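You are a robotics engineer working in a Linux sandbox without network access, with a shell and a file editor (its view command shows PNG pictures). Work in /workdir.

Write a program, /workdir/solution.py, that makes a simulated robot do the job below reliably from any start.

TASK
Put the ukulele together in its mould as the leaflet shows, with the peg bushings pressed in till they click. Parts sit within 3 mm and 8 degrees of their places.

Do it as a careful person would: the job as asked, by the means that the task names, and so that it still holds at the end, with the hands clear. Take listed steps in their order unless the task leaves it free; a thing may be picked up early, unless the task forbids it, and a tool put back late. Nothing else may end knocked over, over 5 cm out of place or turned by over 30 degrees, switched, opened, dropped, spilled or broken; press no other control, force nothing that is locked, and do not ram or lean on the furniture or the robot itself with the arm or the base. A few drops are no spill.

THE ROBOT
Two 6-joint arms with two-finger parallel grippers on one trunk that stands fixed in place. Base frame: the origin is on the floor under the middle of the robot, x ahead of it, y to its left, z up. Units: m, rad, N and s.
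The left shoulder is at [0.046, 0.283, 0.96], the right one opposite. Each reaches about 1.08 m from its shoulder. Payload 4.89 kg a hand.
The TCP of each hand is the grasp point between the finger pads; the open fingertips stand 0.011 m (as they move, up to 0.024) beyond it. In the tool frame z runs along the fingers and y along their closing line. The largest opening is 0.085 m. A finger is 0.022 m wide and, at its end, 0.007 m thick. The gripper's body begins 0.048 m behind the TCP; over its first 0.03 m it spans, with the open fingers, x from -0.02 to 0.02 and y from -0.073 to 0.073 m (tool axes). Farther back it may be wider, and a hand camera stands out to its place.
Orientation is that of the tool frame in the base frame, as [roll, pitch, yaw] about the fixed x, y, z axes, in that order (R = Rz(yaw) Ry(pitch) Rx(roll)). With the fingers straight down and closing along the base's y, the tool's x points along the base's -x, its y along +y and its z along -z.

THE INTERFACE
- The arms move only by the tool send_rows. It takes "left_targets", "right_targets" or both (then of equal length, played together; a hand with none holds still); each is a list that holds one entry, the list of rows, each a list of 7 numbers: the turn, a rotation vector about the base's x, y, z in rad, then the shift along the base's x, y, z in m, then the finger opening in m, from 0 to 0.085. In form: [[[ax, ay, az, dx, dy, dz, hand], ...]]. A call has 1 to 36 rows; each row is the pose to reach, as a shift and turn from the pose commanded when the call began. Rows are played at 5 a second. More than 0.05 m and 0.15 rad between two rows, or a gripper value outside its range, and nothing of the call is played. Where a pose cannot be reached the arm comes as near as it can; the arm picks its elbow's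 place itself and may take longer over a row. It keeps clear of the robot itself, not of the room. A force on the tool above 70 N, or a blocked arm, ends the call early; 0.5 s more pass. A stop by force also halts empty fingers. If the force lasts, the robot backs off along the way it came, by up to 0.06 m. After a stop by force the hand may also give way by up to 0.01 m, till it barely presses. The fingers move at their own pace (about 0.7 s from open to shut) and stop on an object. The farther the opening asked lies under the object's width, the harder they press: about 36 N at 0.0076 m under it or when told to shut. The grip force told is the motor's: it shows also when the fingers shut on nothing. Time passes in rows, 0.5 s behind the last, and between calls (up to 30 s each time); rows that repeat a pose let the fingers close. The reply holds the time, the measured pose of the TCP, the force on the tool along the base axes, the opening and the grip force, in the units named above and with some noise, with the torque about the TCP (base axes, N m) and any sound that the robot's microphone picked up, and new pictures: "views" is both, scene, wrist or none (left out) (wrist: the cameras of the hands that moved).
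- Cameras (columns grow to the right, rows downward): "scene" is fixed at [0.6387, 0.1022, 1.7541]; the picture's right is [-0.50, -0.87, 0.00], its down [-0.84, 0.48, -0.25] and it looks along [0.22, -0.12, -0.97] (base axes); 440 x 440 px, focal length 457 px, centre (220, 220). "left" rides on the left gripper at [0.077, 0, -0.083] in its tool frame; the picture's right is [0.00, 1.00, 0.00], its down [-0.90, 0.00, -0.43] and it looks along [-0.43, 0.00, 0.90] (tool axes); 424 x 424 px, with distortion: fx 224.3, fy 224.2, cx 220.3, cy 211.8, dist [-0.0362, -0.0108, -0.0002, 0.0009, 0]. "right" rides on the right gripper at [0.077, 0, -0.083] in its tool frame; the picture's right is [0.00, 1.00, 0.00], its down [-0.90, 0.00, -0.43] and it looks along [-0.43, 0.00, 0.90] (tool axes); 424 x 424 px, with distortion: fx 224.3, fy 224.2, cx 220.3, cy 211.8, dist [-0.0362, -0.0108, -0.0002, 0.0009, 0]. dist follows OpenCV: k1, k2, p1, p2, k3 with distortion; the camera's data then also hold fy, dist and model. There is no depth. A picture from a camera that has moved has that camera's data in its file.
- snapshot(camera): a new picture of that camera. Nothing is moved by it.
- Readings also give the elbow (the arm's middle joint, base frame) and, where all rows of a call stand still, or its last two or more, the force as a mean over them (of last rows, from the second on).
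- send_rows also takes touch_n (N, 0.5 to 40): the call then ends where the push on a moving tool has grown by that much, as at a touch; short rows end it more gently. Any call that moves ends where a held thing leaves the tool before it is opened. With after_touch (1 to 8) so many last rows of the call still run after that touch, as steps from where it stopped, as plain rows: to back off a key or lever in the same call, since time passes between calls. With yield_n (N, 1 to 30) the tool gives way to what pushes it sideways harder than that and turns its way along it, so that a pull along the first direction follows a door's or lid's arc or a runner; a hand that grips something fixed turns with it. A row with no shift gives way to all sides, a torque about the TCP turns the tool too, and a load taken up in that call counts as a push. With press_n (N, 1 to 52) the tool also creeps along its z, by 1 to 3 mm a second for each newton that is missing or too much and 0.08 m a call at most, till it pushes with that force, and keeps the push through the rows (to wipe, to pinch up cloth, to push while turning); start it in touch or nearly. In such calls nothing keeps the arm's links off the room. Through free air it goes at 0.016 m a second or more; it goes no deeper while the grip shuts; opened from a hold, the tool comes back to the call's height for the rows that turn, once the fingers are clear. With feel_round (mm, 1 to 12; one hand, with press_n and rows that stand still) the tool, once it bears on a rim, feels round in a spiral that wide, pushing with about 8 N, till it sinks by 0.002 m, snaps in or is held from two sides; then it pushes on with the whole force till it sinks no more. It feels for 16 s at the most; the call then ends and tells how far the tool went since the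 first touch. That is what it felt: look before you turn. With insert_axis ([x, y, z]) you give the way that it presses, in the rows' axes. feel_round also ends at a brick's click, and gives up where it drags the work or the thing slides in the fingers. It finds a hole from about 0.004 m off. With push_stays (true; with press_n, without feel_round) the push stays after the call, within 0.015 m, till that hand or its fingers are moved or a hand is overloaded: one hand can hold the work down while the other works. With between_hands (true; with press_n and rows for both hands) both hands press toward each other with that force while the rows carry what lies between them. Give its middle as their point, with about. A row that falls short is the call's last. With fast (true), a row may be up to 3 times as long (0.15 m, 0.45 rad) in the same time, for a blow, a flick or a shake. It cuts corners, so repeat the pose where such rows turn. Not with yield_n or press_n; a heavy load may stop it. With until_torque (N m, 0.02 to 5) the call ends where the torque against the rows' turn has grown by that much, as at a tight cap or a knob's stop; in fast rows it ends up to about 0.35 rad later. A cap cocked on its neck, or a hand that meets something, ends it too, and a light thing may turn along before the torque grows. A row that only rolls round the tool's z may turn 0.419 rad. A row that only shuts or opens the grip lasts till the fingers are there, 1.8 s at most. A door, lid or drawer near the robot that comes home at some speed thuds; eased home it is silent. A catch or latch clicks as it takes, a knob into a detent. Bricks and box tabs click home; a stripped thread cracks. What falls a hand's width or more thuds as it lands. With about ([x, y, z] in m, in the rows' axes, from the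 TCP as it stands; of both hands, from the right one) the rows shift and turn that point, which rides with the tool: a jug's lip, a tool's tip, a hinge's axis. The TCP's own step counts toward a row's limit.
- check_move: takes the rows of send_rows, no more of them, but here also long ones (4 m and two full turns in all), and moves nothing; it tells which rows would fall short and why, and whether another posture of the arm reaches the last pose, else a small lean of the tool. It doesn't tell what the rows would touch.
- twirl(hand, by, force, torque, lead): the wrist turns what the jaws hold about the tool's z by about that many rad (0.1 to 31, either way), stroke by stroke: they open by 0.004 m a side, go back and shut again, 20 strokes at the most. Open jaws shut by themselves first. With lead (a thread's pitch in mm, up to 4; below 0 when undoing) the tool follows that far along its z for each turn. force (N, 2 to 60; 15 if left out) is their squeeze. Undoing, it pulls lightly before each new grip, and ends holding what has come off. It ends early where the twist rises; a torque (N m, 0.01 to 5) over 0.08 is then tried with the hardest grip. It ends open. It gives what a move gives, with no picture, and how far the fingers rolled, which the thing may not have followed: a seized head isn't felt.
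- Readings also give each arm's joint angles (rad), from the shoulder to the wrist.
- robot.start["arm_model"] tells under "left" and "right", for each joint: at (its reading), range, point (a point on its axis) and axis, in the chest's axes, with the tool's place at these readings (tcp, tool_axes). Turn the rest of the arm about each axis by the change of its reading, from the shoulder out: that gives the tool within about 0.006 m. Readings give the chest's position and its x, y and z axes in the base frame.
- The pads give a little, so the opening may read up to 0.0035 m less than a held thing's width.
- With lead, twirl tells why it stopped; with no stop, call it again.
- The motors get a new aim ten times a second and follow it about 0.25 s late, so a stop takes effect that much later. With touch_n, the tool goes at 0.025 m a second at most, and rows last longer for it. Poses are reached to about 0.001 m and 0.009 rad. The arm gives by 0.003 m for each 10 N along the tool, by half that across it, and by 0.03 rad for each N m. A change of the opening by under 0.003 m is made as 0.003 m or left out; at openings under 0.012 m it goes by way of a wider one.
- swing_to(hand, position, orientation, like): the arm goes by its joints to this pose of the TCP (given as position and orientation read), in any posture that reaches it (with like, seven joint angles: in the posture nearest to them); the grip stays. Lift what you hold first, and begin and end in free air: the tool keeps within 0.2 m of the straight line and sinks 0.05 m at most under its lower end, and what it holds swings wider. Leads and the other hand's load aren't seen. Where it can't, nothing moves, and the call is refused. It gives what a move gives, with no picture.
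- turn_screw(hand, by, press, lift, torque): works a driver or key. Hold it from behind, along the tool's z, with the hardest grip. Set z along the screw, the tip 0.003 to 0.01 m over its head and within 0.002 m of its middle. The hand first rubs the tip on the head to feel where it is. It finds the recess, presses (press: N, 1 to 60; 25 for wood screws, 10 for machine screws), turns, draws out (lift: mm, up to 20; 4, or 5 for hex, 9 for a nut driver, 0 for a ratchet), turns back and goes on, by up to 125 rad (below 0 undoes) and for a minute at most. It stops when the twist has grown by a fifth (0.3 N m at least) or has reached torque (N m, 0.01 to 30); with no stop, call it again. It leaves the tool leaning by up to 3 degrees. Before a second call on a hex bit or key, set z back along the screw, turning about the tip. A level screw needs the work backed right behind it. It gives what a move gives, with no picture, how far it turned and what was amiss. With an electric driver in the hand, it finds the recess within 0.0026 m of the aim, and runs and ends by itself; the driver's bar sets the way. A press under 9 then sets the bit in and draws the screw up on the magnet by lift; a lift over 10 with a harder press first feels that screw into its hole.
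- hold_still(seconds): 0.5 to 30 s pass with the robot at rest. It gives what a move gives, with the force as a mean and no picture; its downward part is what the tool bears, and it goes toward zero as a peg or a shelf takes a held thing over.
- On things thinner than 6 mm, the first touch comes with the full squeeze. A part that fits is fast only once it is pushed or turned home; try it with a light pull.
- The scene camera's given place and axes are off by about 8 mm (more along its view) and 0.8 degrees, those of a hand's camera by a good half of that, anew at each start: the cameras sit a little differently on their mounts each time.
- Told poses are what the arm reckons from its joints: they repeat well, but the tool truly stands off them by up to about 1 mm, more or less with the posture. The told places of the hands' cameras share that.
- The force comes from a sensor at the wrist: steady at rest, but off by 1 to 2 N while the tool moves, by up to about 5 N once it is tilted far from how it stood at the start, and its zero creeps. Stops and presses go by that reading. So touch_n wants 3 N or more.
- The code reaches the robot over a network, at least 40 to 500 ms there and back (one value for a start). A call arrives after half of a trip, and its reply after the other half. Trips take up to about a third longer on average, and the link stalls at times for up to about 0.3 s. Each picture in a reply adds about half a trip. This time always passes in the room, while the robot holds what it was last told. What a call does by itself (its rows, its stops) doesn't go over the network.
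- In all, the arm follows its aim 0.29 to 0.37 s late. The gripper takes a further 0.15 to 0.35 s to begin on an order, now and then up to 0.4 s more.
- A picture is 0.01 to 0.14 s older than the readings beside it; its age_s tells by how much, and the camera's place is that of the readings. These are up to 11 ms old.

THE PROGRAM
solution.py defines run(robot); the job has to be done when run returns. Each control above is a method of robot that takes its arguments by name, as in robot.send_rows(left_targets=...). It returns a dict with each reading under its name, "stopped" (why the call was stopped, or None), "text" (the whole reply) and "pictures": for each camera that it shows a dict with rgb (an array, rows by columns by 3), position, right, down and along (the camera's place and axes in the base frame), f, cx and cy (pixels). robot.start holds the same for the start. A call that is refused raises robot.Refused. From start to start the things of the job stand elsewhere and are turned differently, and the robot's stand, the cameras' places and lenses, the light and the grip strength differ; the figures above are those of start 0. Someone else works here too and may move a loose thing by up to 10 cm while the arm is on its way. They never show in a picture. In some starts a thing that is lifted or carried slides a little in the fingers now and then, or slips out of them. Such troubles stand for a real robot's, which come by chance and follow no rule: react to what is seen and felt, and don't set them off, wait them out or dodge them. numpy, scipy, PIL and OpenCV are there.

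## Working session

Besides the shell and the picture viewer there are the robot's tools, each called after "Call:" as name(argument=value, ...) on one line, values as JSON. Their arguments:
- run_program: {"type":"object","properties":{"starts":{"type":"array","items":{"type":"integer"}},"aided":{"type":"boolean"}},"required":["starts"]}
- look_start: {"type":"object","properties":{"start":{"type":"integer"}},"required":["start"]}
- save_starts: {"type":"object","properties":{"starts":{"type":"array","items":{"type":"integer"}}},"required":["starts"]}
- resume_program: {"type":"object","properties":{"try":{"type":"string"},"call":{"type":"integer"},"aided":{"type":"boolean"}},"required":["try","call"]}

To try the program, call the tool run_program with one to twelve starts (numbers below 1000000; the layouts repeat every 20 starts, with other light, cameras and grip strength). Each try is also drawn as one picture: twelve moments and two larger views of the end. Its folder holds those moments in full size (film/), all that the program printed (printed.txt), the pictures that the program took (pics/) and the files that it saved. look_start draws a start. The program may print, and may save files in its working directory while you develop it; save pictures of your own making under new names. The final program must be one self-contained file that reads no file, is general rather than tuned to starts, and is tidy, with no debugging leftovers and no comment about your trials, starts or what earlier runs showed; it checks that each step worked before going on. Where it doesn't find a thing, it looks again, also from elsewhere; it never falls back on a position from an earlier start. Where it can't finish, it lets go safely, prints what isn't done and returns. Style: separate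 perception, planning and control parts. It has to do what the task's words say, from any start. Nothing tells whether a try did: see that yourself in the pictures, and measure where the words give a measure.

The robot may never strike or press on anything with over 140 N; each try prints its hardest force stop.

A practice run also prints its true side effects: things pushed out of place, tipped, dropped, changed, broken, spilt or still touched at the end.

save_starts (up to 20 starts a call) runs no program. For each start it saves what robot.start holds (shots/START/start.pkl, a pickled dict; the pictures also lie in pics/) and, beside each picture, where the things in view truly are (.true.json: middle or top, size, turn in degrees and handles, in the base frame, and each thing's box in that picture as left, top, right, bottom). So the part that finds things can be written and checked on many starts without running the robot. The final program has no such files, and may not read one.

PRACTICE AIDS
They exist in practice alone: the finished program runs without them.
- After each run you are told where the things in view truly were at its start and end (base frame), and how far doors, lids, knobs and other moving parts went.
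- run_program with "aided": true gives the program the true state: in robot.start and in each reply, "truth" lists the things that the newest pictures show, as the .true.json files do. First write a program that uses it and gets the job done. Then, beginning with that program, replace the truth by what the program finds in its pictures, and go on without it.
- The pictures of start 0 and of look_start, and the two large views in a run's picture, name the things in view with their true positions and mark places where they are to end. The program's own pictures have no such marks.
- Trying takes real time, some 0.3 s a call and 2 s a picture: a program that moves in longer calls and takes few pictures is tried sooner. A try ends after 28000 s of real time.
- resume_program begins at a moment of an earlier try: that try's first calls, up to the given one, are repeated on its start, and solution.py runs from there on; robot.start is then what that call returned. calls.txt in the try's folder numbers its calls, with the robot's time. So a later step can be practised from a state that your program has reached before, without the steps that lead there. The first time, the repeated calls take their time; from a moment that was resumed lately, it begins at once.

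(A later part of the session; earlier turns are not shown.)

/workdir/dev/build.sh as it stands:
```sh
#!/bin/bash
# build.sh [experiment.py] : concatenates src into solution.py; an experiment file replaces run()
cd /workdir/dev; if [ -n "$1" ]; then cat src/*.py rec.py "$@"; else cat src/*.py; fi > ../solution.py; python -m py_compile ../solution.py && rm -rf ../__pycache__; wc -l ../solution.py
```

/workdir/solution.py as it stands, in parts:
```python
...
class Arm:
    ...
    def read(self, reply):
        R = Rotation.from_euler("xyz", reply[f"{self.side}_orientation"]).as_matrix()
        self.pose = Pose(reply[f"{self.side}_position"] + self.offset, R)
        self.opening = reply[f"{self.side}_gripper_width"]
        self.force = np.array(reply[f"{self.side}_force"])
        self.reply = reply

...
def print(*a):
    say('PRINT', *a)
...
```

```bash
cd /workdir; cat dev/src/t_job.py
```

```text
@dataclass
class Hold:
    """A part in a hand; 'up' is the direction, in the tool's frame, in which it was lifted."""
    arm: Arm
    thing: Thing
    grip: Grip
    up: np.ndarray

    @property
    def pose(self):
        return self.arm.pose @ self.grip.tool.inv

    @property
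    def bulk(self):
        return self.arm.bulk(self.grip.tool.inv(part_cloud(self.thing.kind)))

    def keys(self, step):
        return self.grip.tool.inv(np.c_[np.array(step.keys) * MM, np.zeros(len(step.keys))])


HOVER = 2.5
ROUNDS, PATIENCE = 26, 12
STRADDLE = 7.5 * MM
SURVEY = {"left": [(-280, -190), (-290, 10), (-190, 85), (-80, 85), (30, 0), (-70, -200)],
          "right": [(190, -190), (175, 10), (55, -10), (50, -215)]}


class Job:
    """The assembly, step by step."""

    def __init__(self, robot):
        self.robot = robot
        self.arms = {side: Arm(robot, side) for side in ("left", "right")}
        self.models = {side: arm.model for side, arm in self.arms.items()}
        self.bench = self.working = self.hold = None

    # ---- getting about

    def relief(self):
        return self.bench.relief(without=self.hold and self.hold.thing)

    def airspace(self):
        """What a hand has to clear in flight; things that are not of the kit count as 6 cm high."""
        return Relief(self.bench.floor + 0.06, self.bench.pieces())

    def hover(self, arm, pose):
        """Flies the empty hand to the pose, or as near to it as is clear and in reach."""
        arm.fly(arm.model.in_reach(clear_of(self.relief(), pose, arm.bulk(), 0.011)), self.airspace())

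    def approach(self, arm, pose):
        """Brings the empty hand to a pose near by, over everything if it has to turn."""
        if abs(arm.model.posture(pose)[5] - arm.model.posture(arm.aim)[5]) > 0.15:
            self.hover(arm, pose)
        arm.sidle(pose)

    def draw_out(self, least=0.0):
        """Lifts the held part out of whatever it sticks in. If it has jammed there, the hand lets go of it."""
        arm, kind = self.hold.arm, self.hold.thing.kind
        sunk = max(least, -self.relief().clearance(self.hold.pose(part_cloud(kind))))
        if sunk > 2 * MM and arm.feel(arm.model.in_reach(arm.aim.shifted(Z * sunk), 0.3).p - arm.aim.p, force=15):
            self.release()
            raise Trouble(f"the {kind.name} has jammed")

    def carry(self, target):
        """Takes the held part to where the tool has this pose, slowly and low over the bench."""
        arm, thing, bench = self.hold.arm, self.hold.thing, self.bench
        relief = Relief(bench.floor, bench.pieces(without=thing) + [bench.mould(piece) for piece in bench.CLUTTER])
        path = np.array([arm.aim.p, target.p]) if thing.kind.stand else even_path(bench, relief, arm.aim.p, target.p)
        arm.move(low_route(arm.model, relief, arm.aim, target, path, self.hold.bulk))

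    def park(self, arm):
        spot_below = np.r_[arm.model.base[:2] * (1, 1.35) + (0.5, 0), self.bench.floor + 0.1]
        arm.fly(vantage(arm.model, spot_below, 0.3), self.airspace())

    def nearer_side(self, point):
        return "left" if point[1] > self.bench.mould.p[1] - 0.075 else "right"

    def use(self, side):
        """Clears the bench for this arm."""
        if self.working not in (None, side):
            self.park(self.arms[self.working])
        self.working = side
        return self.arms[side]

    # ---- looking

    def view(self, side, point, distance):
        arm = self.use(side)
        self.hover(arm, vantage(arm.model, point, distance))
        return arm.look()

    def overview(self, side, shift=0):
        """Pictures of this arm's half of the bench."""
        return [self.view(side, self.bench.mould(np.array([u + shift, v + shift, 25]) * MM), 0.23) for u, v in SURVEY[side]]

    def locate_mould(self):
        """The mould as the scene camera has it. If it doesn't show, the hands draw back for another look."""
        scene = self.robot.start["pictures"]["scene"]
        for needed in (1.35, 1.3, 1.15):
            mould, score = find_mould(Picture(scene, told_pose(scene)))
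            if score > needed:
                return mould
            for arm in self.arms.values():
                arm.go(arm.aim.shifted((-0.05, 0.06 * np.sign(arm.model.base[1]), 0.02)))
            scene = self.robot.snapshot(camera="scene")["pictures"]["scene"]
        raise Trouble("the mould is not to be seen")

    def survey(self):
        """Finds the mould, calibrates both hand cameras on it, and finds the parts."""
        self.bench, pictures = Bench(self.locate_mould()), []
        for side, arm in self.arms.items():
            views = self.overview(side)
            arm.mount, mould, fit = calibrate(views, self.bench.mould)
            if fit.match < 0.55:
                raise Trouble("the hand's camera does not find the mould")
            if not pictures:
                self.bench = Bench(mould)
            arm.correct(self.bench.mould.p - mould.p)
            arm.model.floor = self.bench.floor
            for picture in views:
                picture.tool = picture.tool.shifted(arm.offset)
                picture.aim(arm.mount)
            pictures += views
        self.bench.take_stock(pictures)
        if any(map(self.bench.missing, self.bench.SEARCH_ORDER)):
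            self.bench.take_stock(self.overview("right", -35) + self.overview("left", 35))

    def views_round(self, kind, point, phase=0):
        """Three pictures of the place where a part may lie, from directions that turn with the phase (degrees)."""
        side = self.nearer_side(point)
        self.use(side).asked = WIDEST
        point = np.r_[point[:2], self.bench.relief().height(point, 10) + 0.005]
        return [self.view(side, point + 0.04 * heading((angle + phase) * DEG), 0.155 + kind.radius / 2)
                for angle in (70, 190, 310)]

    def look_for(self, kind, seat, last, pictures):
        """Finds a missing part, with a score: in the pictures of its last pose if it is there, else anywhere on the bench."""
        bench = self.bench
        score, thing = best_find(pictures, kind, bench, last, seat, 0.11) if pictures else (0, None)
        for shift, enough in ((15, SURE), (-25, LIKELY)):
            if score < enough:
                wide = self.overview(self.working, shift) + self.overview(other_side(self.working), shift)
                for pose in sightings(wide, kind, bench, *bench.area, 4):
                    if score < SURE:
                        other = best_find(self.views_round(kind, pose(kind.middle), shift), kind, bench, pose, seat, 0.035)
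                        score, thing = max((score, thing), other, key=lambda entry: entry[0])
        if score < FAINT:
            raise Trouble(f"no {kind.name} is to be found")
        bench.add(thing)
        return score, thing

    def look_closely(self, arm, thing, tool):
        """Measures a loose thing once more, from behind the pose that is to take it."""
        pictures = []
        if thing.kind.is_long:
            self.hover(arm, looking(thing.middle, 0.09 + thing.kind.radius, tool.R))
            pictures.append(arm.look())
        elif thing.astray:
            pictures.append(self.view(arm.side, thing.middle, 0.13))
        self.hover(arm, stepped_back(tool, 0.015))
        pose = relocate(thing, pictures + [arm.look()], self.bench)
        if pose is None and len(self.bench.tried(thing)) < 2:
            raise Trouble(f"the {thing.kind.name} does not show where it was")
        thing.pose = pose or thing.pose

    def sight(self):
        """Measures how the part sits in the fingers. Returns the picture, with the part hidden."""
        arm, kind, grip = self.hold.arm, self.hold.thing.kind, self.hold.grip
        picture = arm.look()
        pose = measure_held(picture, kind, self.hold.pose, grip.point, arm.pose.R @ self.hold.up)
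        if pose is None:
            raise Trouble(f"the {kind.name} is not in the fingers")
        self.hold.grip = Grip(grip.pinch, pose.inv @ arm.pose)
        picture.hide(pose, kind.pieces)
        return picture

    def find_seat(self, pictures, step, host, place, thing):
        """The pose that a part should take, as these pictures have it; 'place' is that pose in its host."""
        point = host.pose(place.p)
        for picture in pictures:
            cover(picture, [other for other in self.bench.things if other not in (host, thing)], point[2] + step.sunk * MM)
        shape = step.landmarks or (host.kind.shape if host.kind is MOULD else host.kind.shape.on_any_ground)
        return measure_host(pictures, shape, host.pose, point) @ place

    def seated_pose(self, picture, step, host, thing):
        """The pose in which a picture shows the part in its seat; None if it doesn't."""
        kind, around, picture = step.kind, picture.twin(), picture.twin()
        around.hide(host.pose @ step.seat, kind.pieces)
        seat = self.find_seat([around], step, host, step.seat, thing)
        cover(picture, [other for other in self.bench.things if other is not thing], seat(kind.corners)[:, 2].max())
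        pose = measure_seated(picture, step, seat)
        if pose is None or np.linalg.norm(pose(kind.corners) - seat(kind.corners), axis=1).max() > 2.5 * MM:
            return None
        return None if kind is SADDLE and self.bench.discolouring([picture], kind, pose, step.sunk) > 0.6 else pose

    # ---- taking a part and setting it down

    def pinch(self, arm, thing, grip, pose):
        """Closes the fingers on the thing, which is at this pose."""
        arm.fingers(0)
        least = 1.5 * MM if thing.astray or not grip.pinch.steady else max(grip.width - 3.5 * MM, grip.width / 2)
        if not least < arm.opening < grip.width + 2.5 * MM:
            raise Trouble(f"the fingers missed the {thing.kind.name}")
        self.hold = Hold(arm, thing, Grip(grip.pinch, pinched(grip, pose.inv @ arm.pose)), way_out(arm.pose) @ arm.pose.R)
        arm.holds, thing.lost_at = True, None

    def take(self, arm, thing, grip):
        """Takes a loose thing from above. For a stray one that lies low, the fingertips feel for the ground."""
        arm.asked, relief = grip.opening, self.bench.relief(without=thing)
        self.bench.note_try(thing, thing.pose @ grip.tool)
        self.look_closely(arm, thing, thing.pose @ grip.tool)
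        tool = thing.pose @ grip.tool
        arm.sidle(clear_of(self.relief(), tool, arm.bulk(), 5 * MM))
        room = relief.clearance(tool(arm.bulk()))
        deeper = room + 1.5 * MM if thing.astray and room < 2 * MM else 0.0
        if arm.feel(tool.p - arm.aim.p - Z * deeper, force=4):
            if arm.pose.p[2] > tool.p[2] + (1.5 + thing.astray) * MM:
                raise Trouble(f"the fingers met something at the {thing.kind.name}")
            arm.go(arm.aim.shifted(Z * 0.7 * MM))
        elif thing.kind.pocket and not thing.astray:
            arm.settle(tool, grip.tool.inv(grip.point)[None], 0.25 * MM, along=tool.R[:, 1])
        self.pinch(arm, thing, grip, thing.pose)
        if thing.astray:
            self.draw_out(6 * MM)

    def release(self):
        hold, self.hold = self.hold, None
        hold.thing.pose = hold.arm.held_at @ hold.grip.tool.inv
        hold.arm.loosen()

    def set_down(self, tool):
        """Carries the held part to where the tool has this pose, lowers it till it bears, and lets go."""
        arm = self.hold.arm
        self.carry(clear_of(self.relief(), tool, self.hold.bulk, 6 * MM))
        arm.feel(Z * (tool.p[2] - arm.aim.p[2] - 3 * MM), force=2.5, pace=0.002)
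        self.release()

    def rise(self, arm):
        """Lifts the open hand off what it has set down."""
        arm.go(arm.model.in_reach(arm.aim.shifted(way_out(arm.aim) * 0.02), 0.3), 0.008)

    def let_go(self, planner):
        """Sets down what is held, where it came from if that is in reach, and lifts the hand clear."""
        arm = self.hold.arm if self.hold else self.arms[self.working]
        try:
            if arm.holds:
                grip = self.hold.grip
                stops = [stop for stop in (self.hold.thing.pose, *planner.stops) if planner.setting(arm.side, grip, stop) < np.inf]
                self.set_down(stops[0] @ grip.tool if stops else arm.aim.shifted(-Z * self.relief().clearance(arm.aim(self.hold.bulk))))
        except Trouble as trouble:
            print(f"{planner.kind.name}: {trouble}")
        if self.hold:
            self.release()
        elif not arm.asked:
            arm.loosen()
        self.rise(arm)

    def ferry(self, arm, brace, plan):
        """Takes a brace aslant and sets it down on the free bench."""
        arm.asked, way = plan.opening, way_out(plan.tool) * 0.016
        self.approach(arm, plan.tool.shifted(way))
        if arm.feel(-way):
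            arm.go(arm.aim.shifted(Z * 0.7 * MM))
        arm.fingers(0)
        if not 4 * MM < arm.opening < 14 * MM:
            raise Trouble(f"the fingers missed the {brace.kind.name}")
        self.hold, arm.holds = Hold(arm, brace, Grip(brace.kind.pinches[0], brace.pose.inv @ arm.pose), -Z), True
        self.set_down(plan.landing.shifted(-Z * 3 * MM))
        arm.fingers(0.022)

    def shove(self, arm, thing, poses, drags=False):
        """Moves a part along the bench with the shut fingers; to drag it, they keep pressing on its top."""
        self.approach(arm, poses[0].shifted(Z * 0.012))
        if arm.feel(-Z * (0.017 if drags else 0.012)) and drags:
            arm.push(4, len(poses), poses[-1])
            arm.ease_off()
        elif not drags:
            arm.play(poses[1:], touch_n=12)
        thing.pose = thing.pose.shifted((arm.pose.p - poses[0].p) * (1, 1, 0))

    def bring_near(self, brace):
        """Brings a brace that lies too far off for a square grip nearer to the free bench, if there is a way."""
        model = self.models["left"]
        for has_looked in (False, True):
            ferry = plan_ferry(self.bench, model, brace)
            shove = None if ferry else plan_shove(self.bench, model, brace)
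            if not ferry and not shove:
                return False
            arm, tool = self.use("left"), ferry.tool if ferry else shove[0]
            arm.asked = ferry.opening if ferry else 0.0
            if not has_looked:
                self.bench.note_try(brace, tool)
                self.look_closely(arm, brace, tool)
        if ferry:
            self.ferry(arm, brace, ferry)
        else:
            self.shove(arm, brace, shove)
        return True

    def go_round(self, thing, planner):
        """Takes a part and sets it down in a better pose, if there is a way."""
        if plan := planner.detour():
            self.take(self.use(plan.side), thing, plan.grip)
            self.set_down(plan.goal @ self.hold.grip.tool)
        return bool(plan)

    def sweep(self, thing, planner):
        """Slides a part to a better place, if there is a way."""
        if plan := planner.sweep():
            arm = self.use(plan.side)
            arm.asked = 0.0
< truncated lines 314-321 >
...self.bring_near(thing)
                or self.go_round(thing, planner) or self.sweep(thing, planner)):
            raise Trouble(f"there is no way to take the {thing.kind.name}")

    def hand_over(self, plan):
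        """Passes the held part to the other hand."""
        giver, taker, thing = self.hold.arm, self.arms[plan.side], self.hold.thing
        self.carry(plan.meeting @ self.hold.grip.tool)
        self.sight()
        pose = self.hold.pose
        tool = pose @ plan.grip.tool
        near = backed(tool, 0.05)
        if pose.apart(plan.meeting)[1] > 8 * DEG or not taker.model.reaches(tool, near):
            raise Trouble(f"the {thing.kind.name} has turned in the fingers")
        taker.asked = plan.grip.opening + RELEASE_GAP
        taker.fly(self.aside(taker, near), self.airspace())
        try:
            taker.move(straight(taker.aim, near, 0.03) + straight(near, tool, 0.008))
            self.pinch(taker, thing, plan.grip, pose)
        except Trouble:
            self.withdraw(taker)
            raise
        self.working = plan.side
        self.withdraw(giver)
        taker.fingers(0)

    @staticmethod
    def aside(arm, pose):
        """A pose above this one and toward the arm's own side."""
        return arm.model.in_reach(pose.shifted((0, 0.13 * np.sign(arm.model.base[1]), 0.07)))

    def withdraw(self, arm):
        """Takes a hand away from a part that the other one holds."""
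        arm.fingers(0.02)
        away = backed(arm.aim, 0.05)
        arm.move(straight(arm.aim, away, 0.015) + straight(away, self.aside(arm, away), 0.03))
        self.park(arm)

    # ---- putting it in

    def height_over(self, seat):
        """How many millimetres the held part is above its seat."""
        return (self.hold.pose.p - seat.p)[2] / MM

    def poise(self, step, seat):
        """Brings the held part squarely over its seat."""
        over = (seat @ (step.lead or Pose()) @ self.hold.grip.tool).shifted(Z * (step.entry + HOVER) * MM)
        self.hold.arm.sidle(over)
        self.hold.arm.settle(over, self.hold.keys(step), step.play * MM)

    def lower(self, step, seat, attempt):
        """Lowers the held part from over its seat. Returns whether it went in."""
        arm, grip = self.hold.arm, self.hold.grip
        tool = seat @ grip.tool
        depth = max(step.drop * MM, overlap(tool, (grip.width, grip.slack), self.relief())) if step.drop else -1.5 * MM

        def is_in():
            x, y, z = self.hold.pose.p - seat.p
            return z + max(0.0, np.hypot(x, y) - MM) < (depth if step.drop else step.early * MM) + 1.5 * MM

        self.poise(step, seat)
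        if step.lead and (arm.feel(-Z * step.entry * MM, pace=0.002) or arm.play([tool.shifted(Z * HOVER * MM)], touch_n=6)):
            return False
        for force in (3, 6) if step.drop else (4,):
            arm.feel(Z * (tool.p[2] + depth - arm.aim.p[2]), force=force, pace=0.002)
            if is_in():
                break
        if not is_in() and step.nudge:
            arm.push(step.nudge, 8)
            if step.kind is PEG:
                self.twist_in(is_in)
            if not is_in():
                arm.feel_round(1 + attempt)
                arm.push(step.nudge, 5)
            arm.ease_off()
        return is_in()

    def snug_in(self, step, seat, attempt):
        """Lowers the nut short of the fretboard's end, moves it off the ridge up to that end, and down along it."""
        arm, onward = self.hold.arm, self.bench.mould.R[:, 0]
        if not self.lower(step, seat.shifted(-onward * 0.8 * MM), attempt):
            return False
        if abs(drift := seat.inv(self.hold.pose.p)[1]) > MM:
            arm.feel(-seat.R[:, 1] * drift, force=8)
        arm.feel(onward * 4 * MM, force=5, pace=0.6 * MM)
        arm.feel(-Z * 4 * MM, force=6, pace=MM)
        return self.height_over(seat) < 3

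    def slot_in(self, step, seat, attempt):
        """Presses the saddle into its slot, and shuffles it lengthwise till both its ends have sunk."""
        arm = self.hold.arm
        self.poise(step, seat)
        arm.feel(-Z * (step.entry + HOVER + 1.5) * MM, force=4, pace=0.002)
        first = self.height_over(seat)
        if first < 1.2:
            return True
        arm.push(step.nudge, 8)
        if self.height_over(seat) > np.clip(first - 1.2, 2.5, 3.8):
            arm.feel_round(1 + attempt)
            arm.push(step.nudge, 5)
        middle = arm.aim
        for offset in (1.3, -1.3, 2.6, -2.6, 0):
            if self.height_over(seat) > min(first - 3.75, 2.4):
                arm.push(step.nudge, 6, middle.shifted(seat.R[:, 1] * offset * MM))
        arm.ease_off()
        return self.height_over(seat) < 2.4

    def twist_in(self, is_in):
        """Turns a peg to and fro on its slot, till it sinks in."""
        arm, axis = self.hold.arm, Pose(self.hold.pose.p)
        local = axis.inv @ arm.aim
        for angle in np.array([1, 2, 0, -1, -2, -3, -4, -2, 0, 2, 3, 4, 2, 0]) * 7.5 * DEG:
            end = axis @ Pose(R=turn(Z * angle)) @ local
            if not is_in() and arm.model.reaches(end):
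                arm.push(4, 5, end)
                if self.hold.pose.p[2] < axis.p[2] - 0.6 * MM:
                    arm.push(8, 8)

    def rock_in(self, step, seat, attempt):
        """Rocks a brace into its notches, feeling for the far one's back. Returns whether it went in."""
        arm, grip, short = self.hold.arm, self.hold.grip, 2.2 + attempt
        plan = plan_rocking(arm.model, step.kind, seat, grip, short)
        if not plan:
            raise Trouble(f"the {step.kind.name} cannot be brought to its seat")
        entry, way, onward = plan
        arm.sidle(entry[0])
        arm.settle(entry[0], self.hold.keys(step), step.play * MM)
        unloaded = arm.force[2]
        arm.go(entry[1], 1.2 * MM)
        if not arm.feel(onward * (short + 3.5) * MM, force=4, pace=MM):
            return False
        miss = onward * (onward @ (arm.pose.p - way[0].p))
        if arm.play([pose.shifted(miss) for a, b in zip(way, way[1:]) for pose in straight(a, b, 1.2 * MM)]):
            return False
        bears = arm.feel(Z * ((seat @ grip.tool).p[2] - arm.aim.p[2] - 4.5 * MM), force=9, pace=0.002)
        return (bears or arm.force[2] > unloaded + 2.5) and self.height_over(seat) < 1.3

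    def insert(self, step, host, place):
        """Carries the held part over its seat and lowers it in. Returns the seat."""
        arm, thing, relief = self.hold.arm, self.hold.thing, self.relief()
        ways = {SHORT_BRACE: self.rock_in, LONG_BRACE: self.rock_in, NUT: self.snug_in, SADDLE: self.slot_in}
        for attempt in range(2 if thing.kind in BRACES else 4):
            pictures = []
            for back, *aside in step.views:
                view = stepped_back(host.pose @ place @ self.hold.grip.tool, (step.entry + HOVER) * MM, back * MM)
                view = view.shifted(host.pose.R[:, :2] @ aside * MM)
                view = arm.model.in_reach(clear_of(relief, view, self.hold.bulk, 5 * MM), 0.1)
                if attempt or pictures:
                    arm.sidle(view)
                else:
                    self.carry(view)
                pictures.append(self.sight())
            seat = self.find_seat(pictures, step, host, place, thing)
            if ways.get(thing.kind, self.lower)(step, seat, attempt):
                return seat
            self.draw_out()
        raise Trouble(f"the {thing.kind.name} does not go in")

    def shake_down(self, arm):
        """Sways a bushing that has caught on the rim of its hole till it drops in under the fingertips."""
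        middle = arm.aim
        for offset in (0, 1, -1, 0, 1.5, -1.5, 0.5, -0.5):
            arm.fingers(STRADDLE)
            if arm.opening < STRADDLE + 2.5 * MM:
                arm.go(middle)
                return
            start = middle.shifted(ahead(middle) * offset * MM)
            arm.move([start.shifted(Z * MM), start])
            arm.fingers(0.017)
            arm.move([start.shifted(start.R[:, 1] * y * MM) for y in (1, 2, 3, 3.5, 3.5, 1, -1, -2, -3, -3.5, -3.5, 0)])
        raise Trouble("the bushing does not drop into its hole")

    def press_home(self, arm, seat):
        """Presses on a bushing's flange, a fingertip to each side of the post, till it clicks or sinks flush."""
        def height():
            return arm.pose(hand_cloud(round(STRADDLE / MM))[0])[:, 2].min() - seat(BUSHING.corners)[:, 2].max()

        arm.go(arm.aim.shifted(Z * (3.4 * MM - height())))
        over, proud = arm.aim, -np.inf
        for force in (34, 40, 46, 46):
            self.shake_down(arm)
            arm.feel(-Z * 0.008, pace=0.002)
            level = height()
            clicked, proud = level < min(proud - 1.3 * MM, 0.5 * MM), max(proud, level)
            if not clicked:
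                clicked = "snap" in arm.push(force, 9)
                arm.ease_off()
            arm.fingers(0.014)
            arm.go(over, 0.004)
            if clicked:
                return
        if level > 0:
            raise Trouble("the bushing did not click")

    def inspect(self, arm, step, host, thing):
        """Looks whether the part sits in its seat."""
        relief, kind = self.relief(), step.kind
        above = clear_of(relief, arm.aim, arm.bulk(), 0.012)
        if kind.is_long:
            arm.go(above, 0.015)
            picture = self.view(arm.side, thing.middle, 0.09 + kind.radius)
        else:
            arm.sidle(clear_of(relief, stepped_back(above, 0), arm.bulk(), 0.012))
            picture = arm.look()
        pose = self.seated_pose(picture, step, host, thing)
        if pose is None:
            raise Trouble(f"the {kind.name} does not show in its place")
        thing.pose = pose
        self.bench.blot(thing, [picture])

    def fit(self, step, thing, host, plan):
        """Takes a part, puts it in and checks that it sits."""
        if plan.fetch:
            self.take(self.use(other_side(plan.side)), thing, plan.fetch)
            self.hand_over(plan)
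        else:
            self.take(self.use(plan.side), thing, plan.grip)
        arm = self.hold.arm
        seat = self.insert(step, host, host.pose.inv @ plan.goal)
        self.release()
        thing.pose = seat
        if step.kind is BUSHING:
            self.press_home(arm, seat)
        thing.seated = True
        self.inspect(arm, step, host, thing)

    # ---- a whole step

    def look_again(self, step, host, thing, count):
        """Finds a part anew, be it in its seat or anywhere else. While in doubt, every other look is where it was lost."""
        kind, seat, bench = step.kind, host.pose @ step.seat, self.bench
        bench.things.remove(thing)
        lost_at = thing.lost_at or thing.pose
        last = lost_at if count % 2 else thing.pose
        pictures = self.views_round(kind, last(kind.middle), 40 * count)
        if np.hypot(*(last(kind.middle) - seat(kind.middle))[:2]) < 0.05 and (thing.seated or kind is not BUSHING):
            poses = list(filter(None, (self.seated_pose(picture, step, host, thing) for picture in pictures)))
            if len(poses) > 1 + (kind is NUT):
                bench.things.append(Thing(kind, poses[0].toward(poses[1], 0.5), seated=True))
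                bench.blot(bench.things[-1], pictures[:1])
                return bench.things[-1]
        score, found = self.look_for(kind, seat, last, pictures)
        found.pose, found.lost_at = read_like(kind, found.pose, last), lost_at if score < SURE else None
        return found

    def next_part(self, step, host):
        """A loose part for the step. One that has not been seen yet is looked for."""
        for thing in self.bench.of_kind(step.kind, False):
            return thing
        self.bench.album = []
        return self.look_for(step.kind, host.pose @ step.seat, None, [])[1]

    def do(self, step):
        """Seats one part. Whenever something goes wrong, it lets go, looks again and starts afresh.

        After every second vain try at a part where it lies, it is first slid elsewhere.
        """
        host, mishaps, self.bench.tries = self.bench.of_kind(step.host, True)[0], 0, []
        thing = self.next_part(step, host)
        self.bench.blot(thing)
        for count in range(ROUNDS):
            planner = Planner(self.bench, self.models, thing, step, host.pose)
            try:
                if len(planner.tried) % 3 < 2 or not self.sweep(thing, planner):
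                    if plan := planner.direct(thing.pose):
                        return self.fit(step, thing, host, plan)
                    self.restage(thing, planner)
                self.rise(self.arms[self.working])
            except Trouble as trouble:
                print(f"{step.kind.name}: {trouble}")
                self.let_go(planner)
                mishaps += 2 if thing.lost_at else 1
            thing = self.look_again(step, host, thing, count)
            if thing.seated:
                return
            if mishaps >= PATIENCE:
                break
        raise Trouble(f"the {step.kind.name} could not be put in")

    def true_up(self):
        """Work on the bridge drags the soundboard about in its play. It is slid back by the bridge."""
        bench, steps = self.bench, {step.kind: step for step in leaflet()}
        bridge = bench.of_kind(BRIDGE, True)[0]
        plan = Planner(bench, self.models, bridge, steps[BRIDGE], bench.mould @ steps[SOUNDBOARD].seat).direct(bridge.pose)
        for _ in range(3 if plan else 0):
            arm, goal = self.use(plan.side), plan.goal
            arm.asked = plan.grip.opening
            picture = self.view(plan.side, bridge.middle, 0.13)
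            cover(picture, [thing for thing in bench.things if thing is not bridge], goal.p[2] + BRIDGE_TOP * MM)
            found = measure_host([picture], BRIDGE.shape.on_any_ground, goal, goal.p)
            bridge.pose = Pose.level(found.p, found.yaw).at_height(goal.p[2])
            if bridge.pose.apart(goal)[0] < 1.5 * MM:
                return
            start, end = ((pose @ plan.grip.tool).shifted(Z * MM) for pose in (bridge.pose, goal))
            self.approach(arm, clear_of(self.relief(), start, arm.bulk(), 5 * MM))
            if not arm.feel(start.p - arm.aim.p, force=4):
                arm.fingers(0)
                arm.play(straight(arm.aim, end, MM) + [end], touch_n=15)
                arm.loosen()
            self.rise(arm)

    def stand_clear(self):
        if self.bench and self.working:
            self.park(self.arms[self.working])


def run(robot):
    job, steps = Job(robot), leaflet()
    try:
        job.survey()
        while steps:
            job.do(steps[0])
            steps.pop(0)
        job.true_up()
    except Trouble as trouble:
        print(f"Stopped: {trouble}. Not put in: {', '.join(step.kind.name for step in steps) or 'nothing'}.")
    try:
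        job.stand_clear()
    except Trouble as trouble:
        print(f"The hand is not clear: {trouble}.")
```

```bash
cd /workdir/dev; sed -i 's/^ROUNDS, PATIENCE = 26, 12/ROUNDS, PATIENCE = 26, 10/' src/t_job.py; ./build.sh; awk 'length>125 {print FILENAME":"FNR": "length": "$0}' src/*.py
python - <<'E'
import ast,re,collections
s=open('/workdir/solution.py').read()
t=ast.parse(s)
names=collections.Counter(re.findall(r'[A-Za-z_][A-Za-z_0-9]*',s))
for n in ast.walk(t):
    if isinstance(n,(ast.FunctionDef,ast.ClassDef)) and names[n.name]<2 and not n.name.startswith('__'): print('unused',n.name,n.lineno)
for n in t.body:
    if isinstance(n,ast.Assign):
        for x in ast.walk(n.targets[0]):
            if isinstance(x,ast.Name) and names[x.id]<2: print('unused const',x.id,n.lineno)
    if isinstance(n,(ast.Import,ast.ImportFrom)):
        for a in n.names:
            nm=(a.asname or a.name)
            if names[nm]<2: print('unused import',nm)
# unused locals
for f in ast.walk(t):
    if isinstance(f,ast.FunctionDef):
        st={x.id for x in ast.walk(f) if isinstance(x,ast.Name) and isinstance(x.ctx,ast.Store)}
        ld={x.id for x in ast.walk(f) if isinstance(x,ast.Name) and isinstance(x.ctx,ast.Load)}
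        args={a.arg for a in f.args.args}-{'self','cls'}
        u=(st|args)-ld-{'_'}
        if u: print('unused local',f.name,f.lineno,u)
E
```

```text
3041 ../solution.py
src/e_kit.py:266: 127:     return Kind("tray", shape, [block(0, 0, 341, 68, 0, 14), *[turned((5, 14), (5, 21), x=x, y=y) for x, y in posts]], grain=2)
src/o_grips.py:243: 128:         self.own, self.own_seated = (Relief(bench.floor, Thing(self.kind, pose).pieces) for pose in (thing.pose, self.seats[0]))
src/o_grips.py:250: 128:         return usual * (self.kind in BRACES or pose.tilt < 0.6) + [[grip for grip in side_grips(self.kind) if grip.suits(pose)]]
src/o_grips.py:271: 129:                     and overlap(seat @ grip.tool, (grip.width, grip.slack), self.relief, self.own_seated) <= self.step.early * MM
src/o_grips.py:272: 129:                     and (self.kind not in BRACES or plan_rocking(self.models[side], self.kind, seat.shifted(X * 3 * MM), grip))):
src/o_grips.py:294: 131:             firsts = [(cost, grip) for grip in self.grips(pose)[0] if (cost := self.taking(other_side(side), grip, pose)) < np.inf]
src/o_grips.py:308: 129:         bulk = np.concatenate([part_cloud(self.kind), *(way.tool(points) for way in (fetch, grip) for points in hand_cloud(24))])
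src/o_grips.py:310: 126:             pose = clear_of(self.relief, Pose(place, turn(Z * yaw) @ np.array([cross(across, up), across, up])), bulk, 7 * MM)
src/o_grips.py:394: 126:             if pose and pose(kind.middle)[2] > self.thing.middle[2] - 0.02 and not self.bench.is_cluttered(pose(kind.middle)):
src/p_braces.py:97: 126:     return ([pull, push] if to_go < 0.005 else [pull, drag] if bench.mould.inv(frame.p)[1] > 0.09 else [push, drag]) + [swing]
src/t_job.py:139: 126:         """Finds a missing part, with a score: in the pictures of its last pose if it is there, else anywhere on the bench."""
src/t_job.py:250: 131:                 stops = [stop for stop in (self.hold.thing.pose, *planner.stops) if planner.setting(arm.side, grip, stop) < np.inf]
src/t_job.py:251: 136:                 self.set_down(stops[0] @ grip.tool if stops else arm.aim.shifted(-Z * self.relief().clearance(arm.aim(self.hold.bulk))))
unused run 3028
```

```bash
cd /workdir/dev; cat src/a_base.py src/s_arm.py src/i_astray.py
```

```text
"""Assembles the soprano ukulele in its mould, in the order of the leaflet.

The file has five parts: geometry, the kit's drawings, perception, planning and control.
Lengths are in metres and angles in radians, except in the drawings, which are in millimetres.
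"""
from copy import copy
from dataclasses import dataclass, field
from functools import cached_property, lru_cache
from itertools import product, takewhile

import cv2
import numpy as np
from scipy.interpolate import CubicSpline
from scipy.sparse import coo_matrix
from scipy.sparse.csgraph import dijkstra
from scipy.spatial import ConvexHull, cKDTree
from scipy.spatial.transform import Rotation

# ======================================================================================
# Geometry
# ======================================================================================

MM = 1e-3
DEG = np.pi / 180
X, Y, Z = np.eye(3)


def unit(v):
    v = np.asarray(v, float)
    return v / np.maximum(np.linalg.norm(v, axis=-1, keepdims=True), 1e-12)


def cross(a, b):
    return np.array([a[1] * b[2] - a[2] * b[1], a[2] * b[0] - a[0] * b[2], a[0] * b[1] - a[1] * b[0]])


def turn(vector):
    """The rotation matrix of a rotation vector."""
    return Rotation.from_rotvec(np.asarray(vector, float)).as_matrix()


def turn_vector(matrix):
    return Rotation.from_matrix(matrix).as_rotvec()


def turn_between(a, b):
    """The least rotation that takes one direction to another."""
    axis = cross(a, b)
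    return turn(unit(axis) * np.arctan2(np.linalg.norm(axis), a @ b))


def wrap(angle, period=2 * np.pi):
    return (angle + period / 2) % period - period / 2


def heading(angle):
    return np.array([np.cos(angle), np.sin(angle), 0.0])


def bearing(vector):
    return float(np.arctan2(vector[1], vector[0]))


class Pose:
    """A rigid placement: position p and rotation matrix R."""

    def __init__(self, p=(0, 0, 0), R=None):
        self.p = np.array(p, float)
        self.R = np.eye(3) if R is None else np.array(R, float)

    @staticmethod
    def level(p, yaw):
        return Pose(p, turn(Z * yaw))

    def __matmul__(self, other):
        return Pose(self.p + self.R @ other.p, self.R @ other.R)

    def __call__(self, points):
        return np.asarray(points) @ self.R.T + self.p

    @property
    def inv(self):
        return Pose(-self.p @ self.R, self.R.T)

    @property
    def yaw(self):
        return bearing(self.R[:, 0])

    @property
    def tilt(self):
        return float(np.arccos(np.clip(self.R[2, 2], -1, 1)))

    def shifted(self, step):
        return Pose(self.p + step, self.R)

    def at_height(self, z):
        return Pose(np.r_[self.p[:2], z], self.R)

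    def toward(self, other, share):
        """The pose that lies this share of the way to the other."""
        return Pose(self.p + (other.p - self.p) * share, turn(turn_vector(other.R @ self.R.T) * share) @ self.R)

    def apart(self, other):
        """The distance and the angle to the other pose."""
        return np.linalg.norm(other.p - self.p), np.linalg.norm(turn_vector(other.R @ self.R.T))

    def nudged(self, twist):
        """This pose shifted along and turned about its own axes."""
        return self @ Pose(twist[:3], turn(twist[3:]))




# ======================================================================================
# Control
# ======================================================================================

class Trouble(Exception):
    """A step did not go as planned."""


class Arm:
    """One arm with its gripper and camera. If it 'holds' a part, 'held_at' is the pose at which it last had it."""

    def __init__(self, robot, side):
        self.robot, self.side = robot, side
        self.offset = np.zeros(3)
        self.model = Kinematics(robot.start, side)
        self.read(robot.start)
        self.mount = self.told_mount = self.pose.inv @ told_pose(robot.start["pictures"][side])
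        self.aim, self.asked = self.pose, min(self.opening, WIDEST)
        self.holds, self.held_at, self.free_moves = False, self.pose, 0
        self.dice = np.random.default_rng(0)

    def correct(self, offset):
        """Adds the offset to all readings, so that both arms agree on where things are."""
        self.offset = self.offset + offset
        self.pose, self.aim = self.pose.shifted(offset), self.aim.shifted(offset)

    def read(self, reply):
        R = Rotation.from_euler("xyz", reply[f"{self.side}_orientation"]).as_matrix()
        self.pose = Pose(reply[f"{self.side}_position"] + self.offset, R)
        self.opening = reply[f"{self.side}_gripper_width"]
        self.force = np.array(reply[f"{self.side}_force"])
        self.reply = reply

    def play(self, poses, **options):
        """Sends the poses as rows. Returns why the arm stopped early, or None."""
        for first in range(0, len(poses), 36):
            part = poses[first:first + 36]
            rows = [[*map(float, turn_vector(pose.R @ self.aim.R.T)), *map(float, pose.p - self.aim.p),
                     float(self.asked)] for pose in part]
            try:
                self.read(self.robot.send_rows(**{f"{self.side}_targets": [rows]}, **options))
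            except self.robot.Refused as refusal:
                raise Trouble(f"a move was refused: {refusal}") from refusal
            stopped = self.reply["stopped"]
            if not stopped and "out of reach" in self.reply["text"] and self.pose.apart(part[-1])[0] > 3 * MM:
                stopped = "the arm fell short"
            if stopped and "row's line" in stopped:
                way = unit(part[-1].p - self.aim.p)
                self.aim = self.aim.shifted(way * (way @ (self.pose.p - self.aim.p)))
            else:
                self.aim = self.pose if stopped or "press_n" in options else part[-1]
            if stopped or "press_n" in options:
                self.free_moves = 0
            is_parted = "left the tool" in (stopped or "")
            if is_parted or self.opening > 1.2 * MM:
                self.held_at = self.pose
            if self.holds and (is_parted or self.opening < 1.2 * MM):
                self.holds = False
                raise Trouble("the part slipped out of the fingers")
            if is_parted:
                nearest = np.argmin([np.dot(self.pose.apart(pose), (1, 0.3)) for pose in part])
                return self.play(poses[first + nearest:], **options)
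            if stopped:
                return stopped
        return None

    def move(self, poses, rest=1):
        """Moves through free air. Where the arm comes to rest shows what it truly aims at."""
        stopped = self.play(poses + poses[-1:] * rest)
        if stopped:
            raise Trouble(stopped)
        distance, angle = self.aim.apart(self.pose)
        self.free_moves = 1 if distance > 1.3 * MM or angle > 0.7 * DEG else min(self.free_moves + 1, 8)
        self.aim = self.aim.toward(self.pose, 1 / self.free_moves)

    def go(self, target, pace=0.03):
        self.move(straight(self.aim, target, pace))

    def sidle(self, target):
        """Goes to a pose near by: up, across and down."""
        level = max(self.aim.p[2], target.p[2])
        first, last = self.aim.at_height(level), target.at_height(level)
        rise = straight(self.aim, first, 0.008) + [first] if level > self.aim.p[2] + MM else []
        sink = [last] + straight(last, target, 0.012) if level > target.p[2] + 3 * MM else [target]
        self.move(rise + straight(first, last, 0.02) + sink)

    def bulk(self, load=()):
        """Points on the hand, as wide as it is and as it will be, and on what it holds."""
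        openings = {round(self.opening / MM), round(max(self.asked, self.opening * bool(len(load))) / MM)}
        return np.concatenate([*(part for opening in openings for part in hand_cloud(opening)),
                               np.reshape(load, (-1, 3))])

    def fly(self, target, relief):
        """Takes the empty hand to the target, well over everything."""
        self.move(high_route(self.model, relief, self.aim, target, self.bulk()))

    def settle(self, target, keys, play, along=None):
        """Brings the keys, points in the tool frame, within play of their places, seen from above.

        The motors stop anywhere within half a millimetre of their aim, so the arm steps aside
        and back till it stops well. With 'along', only the miss in that direction counts.
        """
        counted = np.diag([1.0, 1, 0]) if along is None else np.outer(along, along)
        for attempt in range(8):
            misses = (self.pose(keys) - target(keys)) @ counted
            allowed = play * (1 + attempt / 8)
            if np.linalg.norm(misses, axis=1).max() < allowed:
                return
            if np.linalg.norm(misses - misses.mean(0), axis=1).max() > 0.55 * allowed:
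                spin = -np.sign(self.model.posture(target)[5]) * self.dice.uniform(0.015, 0.03)
                self.move([Pose(target.p, turn(Z * spin) @ target.R), target], rest=0)
            else:
                aim = Pose(target(keys).mean(0) - self.pose.R @ keys.mean(0), self.aim.R)
                aside = heading(self.dice.uniform(0, 2 * np.pi)) if along is None else along * self.dice.choice((-1, 1))
                self.move([aim.shifted(aside * self.dice.uniform(1.5, 2.5) * MM), aim], rest=0)

    def feel(self, step, force=3.0, pace=0.004):
        """Moves by step till the tool meets something. Returns whether it did."""
        stopped = self.play(straight(self.aim, self.aim.shifted(step), pace), touch_n=force)
        if stopped and "as much as was asked" not in stopped:
            raise Trouble(stopped)
        return bool(stopped)

    def push(self, force, rows, end=None):
        """Presses straight down for so many rows, and meanwhile turns to the end pose. Returns what was heard."""
        end = (end or self.aim).at_height(self.aim.p[2])
        self.play([self.aim.toward(end, (k + 1) / rows) for k in range(rows)], press_n=force, insert_axis=[0, 0, -1])
        self.aim = end.at_height(self.pose.p[2])
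        return self.reply.get("heard") or ""

    def ease_off(self):
        """Takes back a push, which leaves the arm aiming deeper than it stands."""
        self.push(1, 9)

    def feel_round(self, width_mm, force=8.0):
        """Searches for a hole from where the tool bears on its rim."""
        self.play([self.aim] * 2, press_n=force, feel_round=width_mm, insert_axis=[0, 0, -1])

    def fingers(self, opening):
        self.asked, self.holds = float(np.clip(opening, 0, WIDEST)), self.holds and not opening
        self.play([self.aim] * 2)

    def loosen(self):
        """Opens the fingers just enough to let go."""
        self.fingers(max(self.opening + RELEASE_GAP, 0.012))

    def look(self):
        shot = self.robot.snapshot(camera=self.side)["pictures"][self.side]
        self.pose = told_pose(shot).shifted(self.offset) @ self.told_mount.inv
        picture = Picture(shot, None, self.pose, self.opening)
        picture.aim(self.mount)
        return picture


# How well a part that is found anew has to match: plainly, surely, likely and at the least.
PLAIN, SURE, LIKELY, FAINT = 0.88, 0.78, 0.62, 0.45


def middle_over_origin(kind, pose):
    return pose.shifted(-pose(kind.middle) * (1, 1, 0))


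def climb(pictures, kind, pose, earlier):
    """Raises and tilts a pose, in ever smaller steps, toward where the part shows best."""
    middle = pose(kind.middle)
    reach, tilt = 0.012 + kind.radius / 5, min(0.3, 0.014 / kind.radius)
    near = Search(pictures, kind, middle - reach, middle + reach, earlier)
    for scale in (1, 1, 0.5, 0.25):
        pivot = pivot_of(kind, pose)
        twists = np.array(list(product((0,), (0,), *[(0, -1, 1)] * 3, (0,)))) * (0, 0, 0.007, tilt, tilt, 0) * scale
        stances = [middle_over_origin(kind, pivot.nudged(twist) @ pivot.inv @ pose) for twist in twists]
        pose = near.best(stances, yaws=np.array([0, -0.3, 0.3]) * tilt * scale, anyhow=True)[0][1]
    return pose


def likeness(pictures, thing):
    """How well a thing shows, as a mean over the pictures that have it in view."""
    shape = thing.shape if thing.astray else thing.shape.on_any_ground
    shares = [agreement(picture, shape, thing.pose) for picture in pictures if picture.view_of(thing.middle)]
    return sum(shares) / max(len(shares), 1.5)


def is_borne(kind, pose, ground, slack, sunk=0.0):
    """Whether a part in this pose neither floats over the ground nor sticks in it."""
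    points = pose(part_cloud(kind))
    return (ground.clearance(points, 3) < slack
            and np.percentile(points[:, 2] - ground.height(points, -2), 20) > -slack - sunk)


def leanings(kind):
    """The turns in which a part may lie with one end or side propped up, or a peg may lean on its button."""
    if kind is PEG:
        yield from (turn(axis * angle) for axis, angle in product((X, Y), (0.3, 0.6)))
    signs = (1,) if kind.turns == 2 and not kind.is_round else (1, -1)
    for R, sign in product(kind.lies[:1] if kind.stand else kind.lies, signs):
        for along, size in zip(R.T, np.ptp(kind.corners, axis=0)):
            for rise in np.arange(0.013, min(0.6 * size, 0.075), 0.014) if abs(along[2]) < 0.5 and size > 0.025 else ():
                yield turn(unit(cross(Z, along)) * sign * np.arcsin(rise / size)) @ R


def sightings(pictures, kind, bench, low, high, count, propped=False):
    """Poses between two corners in which a part may lie or lean, on any side and on any level, best first."""
    for picture, other in product(pictures, bench.things):
        if other.kind is kind:
            picture.hide(other.pose, kind.pieces)
    ground = bench.relief()
    top = ground.height(np.stack(np.meshgrid(*map(np.arange, low[:2], high[:2], (0.005, 0.005))), -1)).max()
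    levels = np.arange(bench.floor, min(top + 0.006, bench.floor + 0.074), 0.0067)
    search = Search(pictures, kind, low, high, bench.album)
    found = []
    for R in leanings(kind) if propped else kind.lies:
        stances = [standing(kind, level, R) for level in levels[::1 + propped]]
        stances = [stance for stance in stances if stance(kind.middle)[2] < top + 0.03]
        found += search.best(stances, 2 * count, anyhow=True) if stances else []
    return [pose for _, pose in sorted(found, key=lambda entry: -entry[0])
            if is_borne(kind, pose, ground, 0.008 + kind.radius / 4) and not bench.is_cluttered(pose(kind.middle))][:count]


def rolled_level(kind, pose):
    """A round part's pose, rolled about its axis so that its x is level, or a peg's y if that is nearer.

    If its axis is upright, its x comes to lie along the base's y.
    """
    if kind.is_round and abs(pose.R[2, 2]) < 0.97:
        return pose @ Pose(R=turn(Z * wrap(bearing(pose.R[2]) - np.pi / 2, np.pi / 2 if kind.turns else 2 * np.pi)))
    return pose if kind.turns else pose @ Pose(R=turn(Z * bearing(pose.R[1])))


def read_like(kind, pose, before):
    """A bar looks the same from above and below, so on its side its top is taken to point as it did before."""
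    if kind in BARS and pose.tilt > 1 and pose.R[:, 2] @ before.R[:, 2] < 0:
        return pose @ Pose(2 * kind.middle, turn(X * np.pi))
    return pose


def laid_flat(kind, pose, ground):
    """The pose, squared to the nearest way in which the part can lie and set on the ground."""
    up = max((lie[2] for lie in kind.lies), key=lambda up: up @ pose.R[2])
    R = pose.R @ turn_between(up, pose.R[2])
    pose = Pose(pose(kind.middle) - R @ kind.middle, R)
    points = pose(part_cloud(kind))
    under = points[points[:, 2] < points[:, 2].min() + 2 * MM]
    level = max(np.percentile(ground.height(under, -1), 80), ground.height(pose(kind.middle), -2))
    return pose.shifted(Z * (level - points[:, 2].min()))


def rediscover(pictures, kind, bench, last, seat, reach, propped=False):
    """The likeliest place of a part that has come to lie anyhow near its last pose, as (score, thing).

    What shows in the album already is taken for the bench's own; a wrong shade and each vain try add doubt.
    Only near its seat may the part stick in something.
    """
    ground, around = bench.relief(), last(kind.middle)
    low, high = around - reach, around + reach
    starts = sightings(pictures, kind, bench, low, high, 5, propped) + [last] * (not propped)
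    guesses = [(0.08, Thing(kind, pose)) for pose in spot(pictures, kind, bench, low, high, 2, bench.album)]
    for start in starts + [seat] * bool(np.all(np.abs(seat(kind.middle) - around) < reach)):
        views, before = (best_views(group, start(kind.middle)) for group in (pictures, bench.album))

        def fitted(pose, prior):
            pose = refit(kind.look(pose), pose, pivot_of(kind, pose), views, prior, (3, 2, 1.5, 1.5))[0]
            spins = np.arange(0, 180, 8) * DEG if kind is PEG and pose.tilt < 0.2 else [0]
            things = [Thing(kind, rolled_level(kind, pose @ Pose(R=turn(Z * spin))), astray=True) for spin in spins]
            return max(things, key=lambda thing: likeness(views, thing))

        free = fitted(climb(views, kind, start, before), sureness(2, 2, 4, 3))
        guesses += [(0, free), *((0.06, fitted(laid_flat(kind, pose, ground), sureness(3, 0.4, 0.2, 5)))
                                 for pose in (start, free.pose))]
    best, found = 0.0, None
    for bonus, thing in guesses:
        views, before = (best_views(group, thing.middle) for group in (pictures, bench.album))
        score = bonus + likeness(views, thing) - max(0.0, likeness(before, thing) - 0.3)
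        score -= max(0.0, bench.discolouring(views, kind, thing.pose, kind.pocket * (not thing.astray)) - 0.45)
        score -= 0.04 * max(len(bench.tried(thing)) - 1, 0) + bench.is_cluttered(thing.middle)
        sunk = 0.025 if np.linalg.norm(thing.middle - seat(kind.middle)) < 0.018 else kind.pocket * MM * (not thing.astray)
        if score > best and is_borne(kind, thing.pose, ground, 3.5 * MM, sunk):
            best, found = score, thing
    return best, found


def best_find(*search):
    """As rediscover, but unless the part plainly lies flat it may also lean on something."""
    flat = rediscover(*search)
    return flat if flat[0] > PLAIN else max(flat, rediscover(*search, propped=True), key=lambda entry: entry[0])
```

```bash
cd /workdir/dev; cp ../solution.py /tmp/before.py; sed -n '243,250p;268,273p;293,295p;307,311p;393,395p' src/o_grips.py; sed -n '262,267p' src/e_kit.py; sed -n '90,98p' src/p_braces.py; awk 'length>120' ../solution.py | wc -l; grep -n -B3 -A1 '^# =====' ../solution.py | head -60
```

```text
        self.own, self.own_seated = (Relief(bench.floor, Thing(self.kind, pose).pieces) for pose in (thing.pose, self.seats[0]))
        for name in ("grips", "taking", "seating", "direct", "onward"):
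            setattr(self, name, lru_cache(maxsize=None)(getattr(self, name)))

    def grips(self, pose):
        """Groups of the grips that may take the part in this pose, the likelier first."""
        usual = [list(grips_from_above(self.kind, pose, shallow)) for shallow in (1.0, 0.7)]
        return usual * (self.kind in BRACES or pose.tilt < 0.6) + [[grip for grip in side_grips(self.kind) if grip.suits(pose)]]
        costs = [strain(self.models[side], seat @ grip.tool, self.step.entry * MM + 0.02) for seat in self.seats]
        for cost, seat in sorted(zip(costs, self.seats), key=lambda entry: entry[0]):
            if (cost < np.inf
                    and overlap(seat @ grip.tool, (grip.width, grip.slack), self.relief, self.own_seated) <= self.step.early * MM
                    and (self.kind not in BRACES or plan_rocking(self.models[side], self.kind, seat.shifted(X * 3 * MM), grip))):
                return cost + grip.awkwardness, seat
        for side in ("right", "left"):
            firsts = [(cost, grip) for grip in self.grips(pose)[0] if (cost := self.taking(other_side(side), grip, pose)) < np.inf]
            seconds = [(*self.seating(side, grip), grip) for grip in upright if firsts]
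        up = -unit((fetch.tool.R[:, 2] + grip.tool.R[:, 2]) * (1, 0, 1))
        bulk = np.concatenate([part_cloud(self.kind), *(way.tool(points) for way in (fetch, grip) for points in hand_cloud(24))])
        for place, yaw in product(self.bench.places((-200, -120, -40), (-205,)), np.array([0, 15, -15, 30, -30]) * DEG):
            pose = clear_of(self.relief, Pose(place, turn(Z * yaw) @ np.array([cross(across, up), across, up])), bulk, 7 * MM)
            if max(strain(self.models[side], pose @ grip.tool, 0.06, 3),
            pose = landing(kind, here.shifted(step), relief)
            if pose and pose(kind.middle)[2] > self.thing.middle[2] - 0.02 and not self.bench.is_cluttered(pose(kind.middle)):
                can_take = any(self.taking(side, grip, pose) < np.inf
def draw_tray():
    posts = [(x, 18) for x in (38, 74, 110, 146)]
    shape = Shape(box(0, 0, 341, 68, 14, np.array([0, -1.0, 1.0]), pitch=8, facing="none"),
                  *[ring(x, y, 4.5, 20, WARMER, count=8) for x, y in posts])
    return Kind("tray", shape, [block(0, 0, 341, 68, 0, 14), *[turned((5, 14), (5, 21), x=x, y=y) for x, y in posts]], grain=2)

    pull = Stroke([head], -across, 0.032 if head[2] > bench.floor + 2 * half[2] + 4 * MM else 0.018, (4, 2.5))
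    push = Stroke([tail], along, length, (6.5, 4, 2.5), square=True)
    drag = Stroke(tops, along, length, (1.5,))
    near = tops if along[0] > 0 else tops[::-1]
    swing = Stroke(near[:4], unit(((bench.mould @ LANDING).p - near[0]) * (1, 1, 0)), 0.03, (1.5,))
    if abs(along[0]) > 0.8:
        return [swing, drag]
    return ([pull, push] if to_go < 0.005 else [pull, drag] if bench.mould.inv(frame.p)[1] > 0.09 else [push, drag]) + [swing]

37
16-from scipy.spatial import ConvexHull, cKDTree
17-from scipy.spatial.transform import Rotation
18-
19:# ======================================================================================
20-# Geometry
21:# ======================================================================================
22-
--
111-
112-
113-
114:# ======================================================================================
115-# Drawings of the gripper and the kit
116:# ======================================================================================
117-
--
679-    return steps
680-
681-
682:# ======================================================================================
683-# Perception
684:# ======================================================================================
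685-
--
1456-    return flat if flat[0] > PLAIN else max(flat, rediscover(*search, propped=True), key=lambda entry: entry[0])
1457-
1458-
1459:# ======================================================================================
1460-# Planning
1461:# ======================================================================================
1462-
--
2247-    return None
2248-
2249-
2250:# ======================================================================================
2251-# Control
2252:# ======================================================================================
2253-
```

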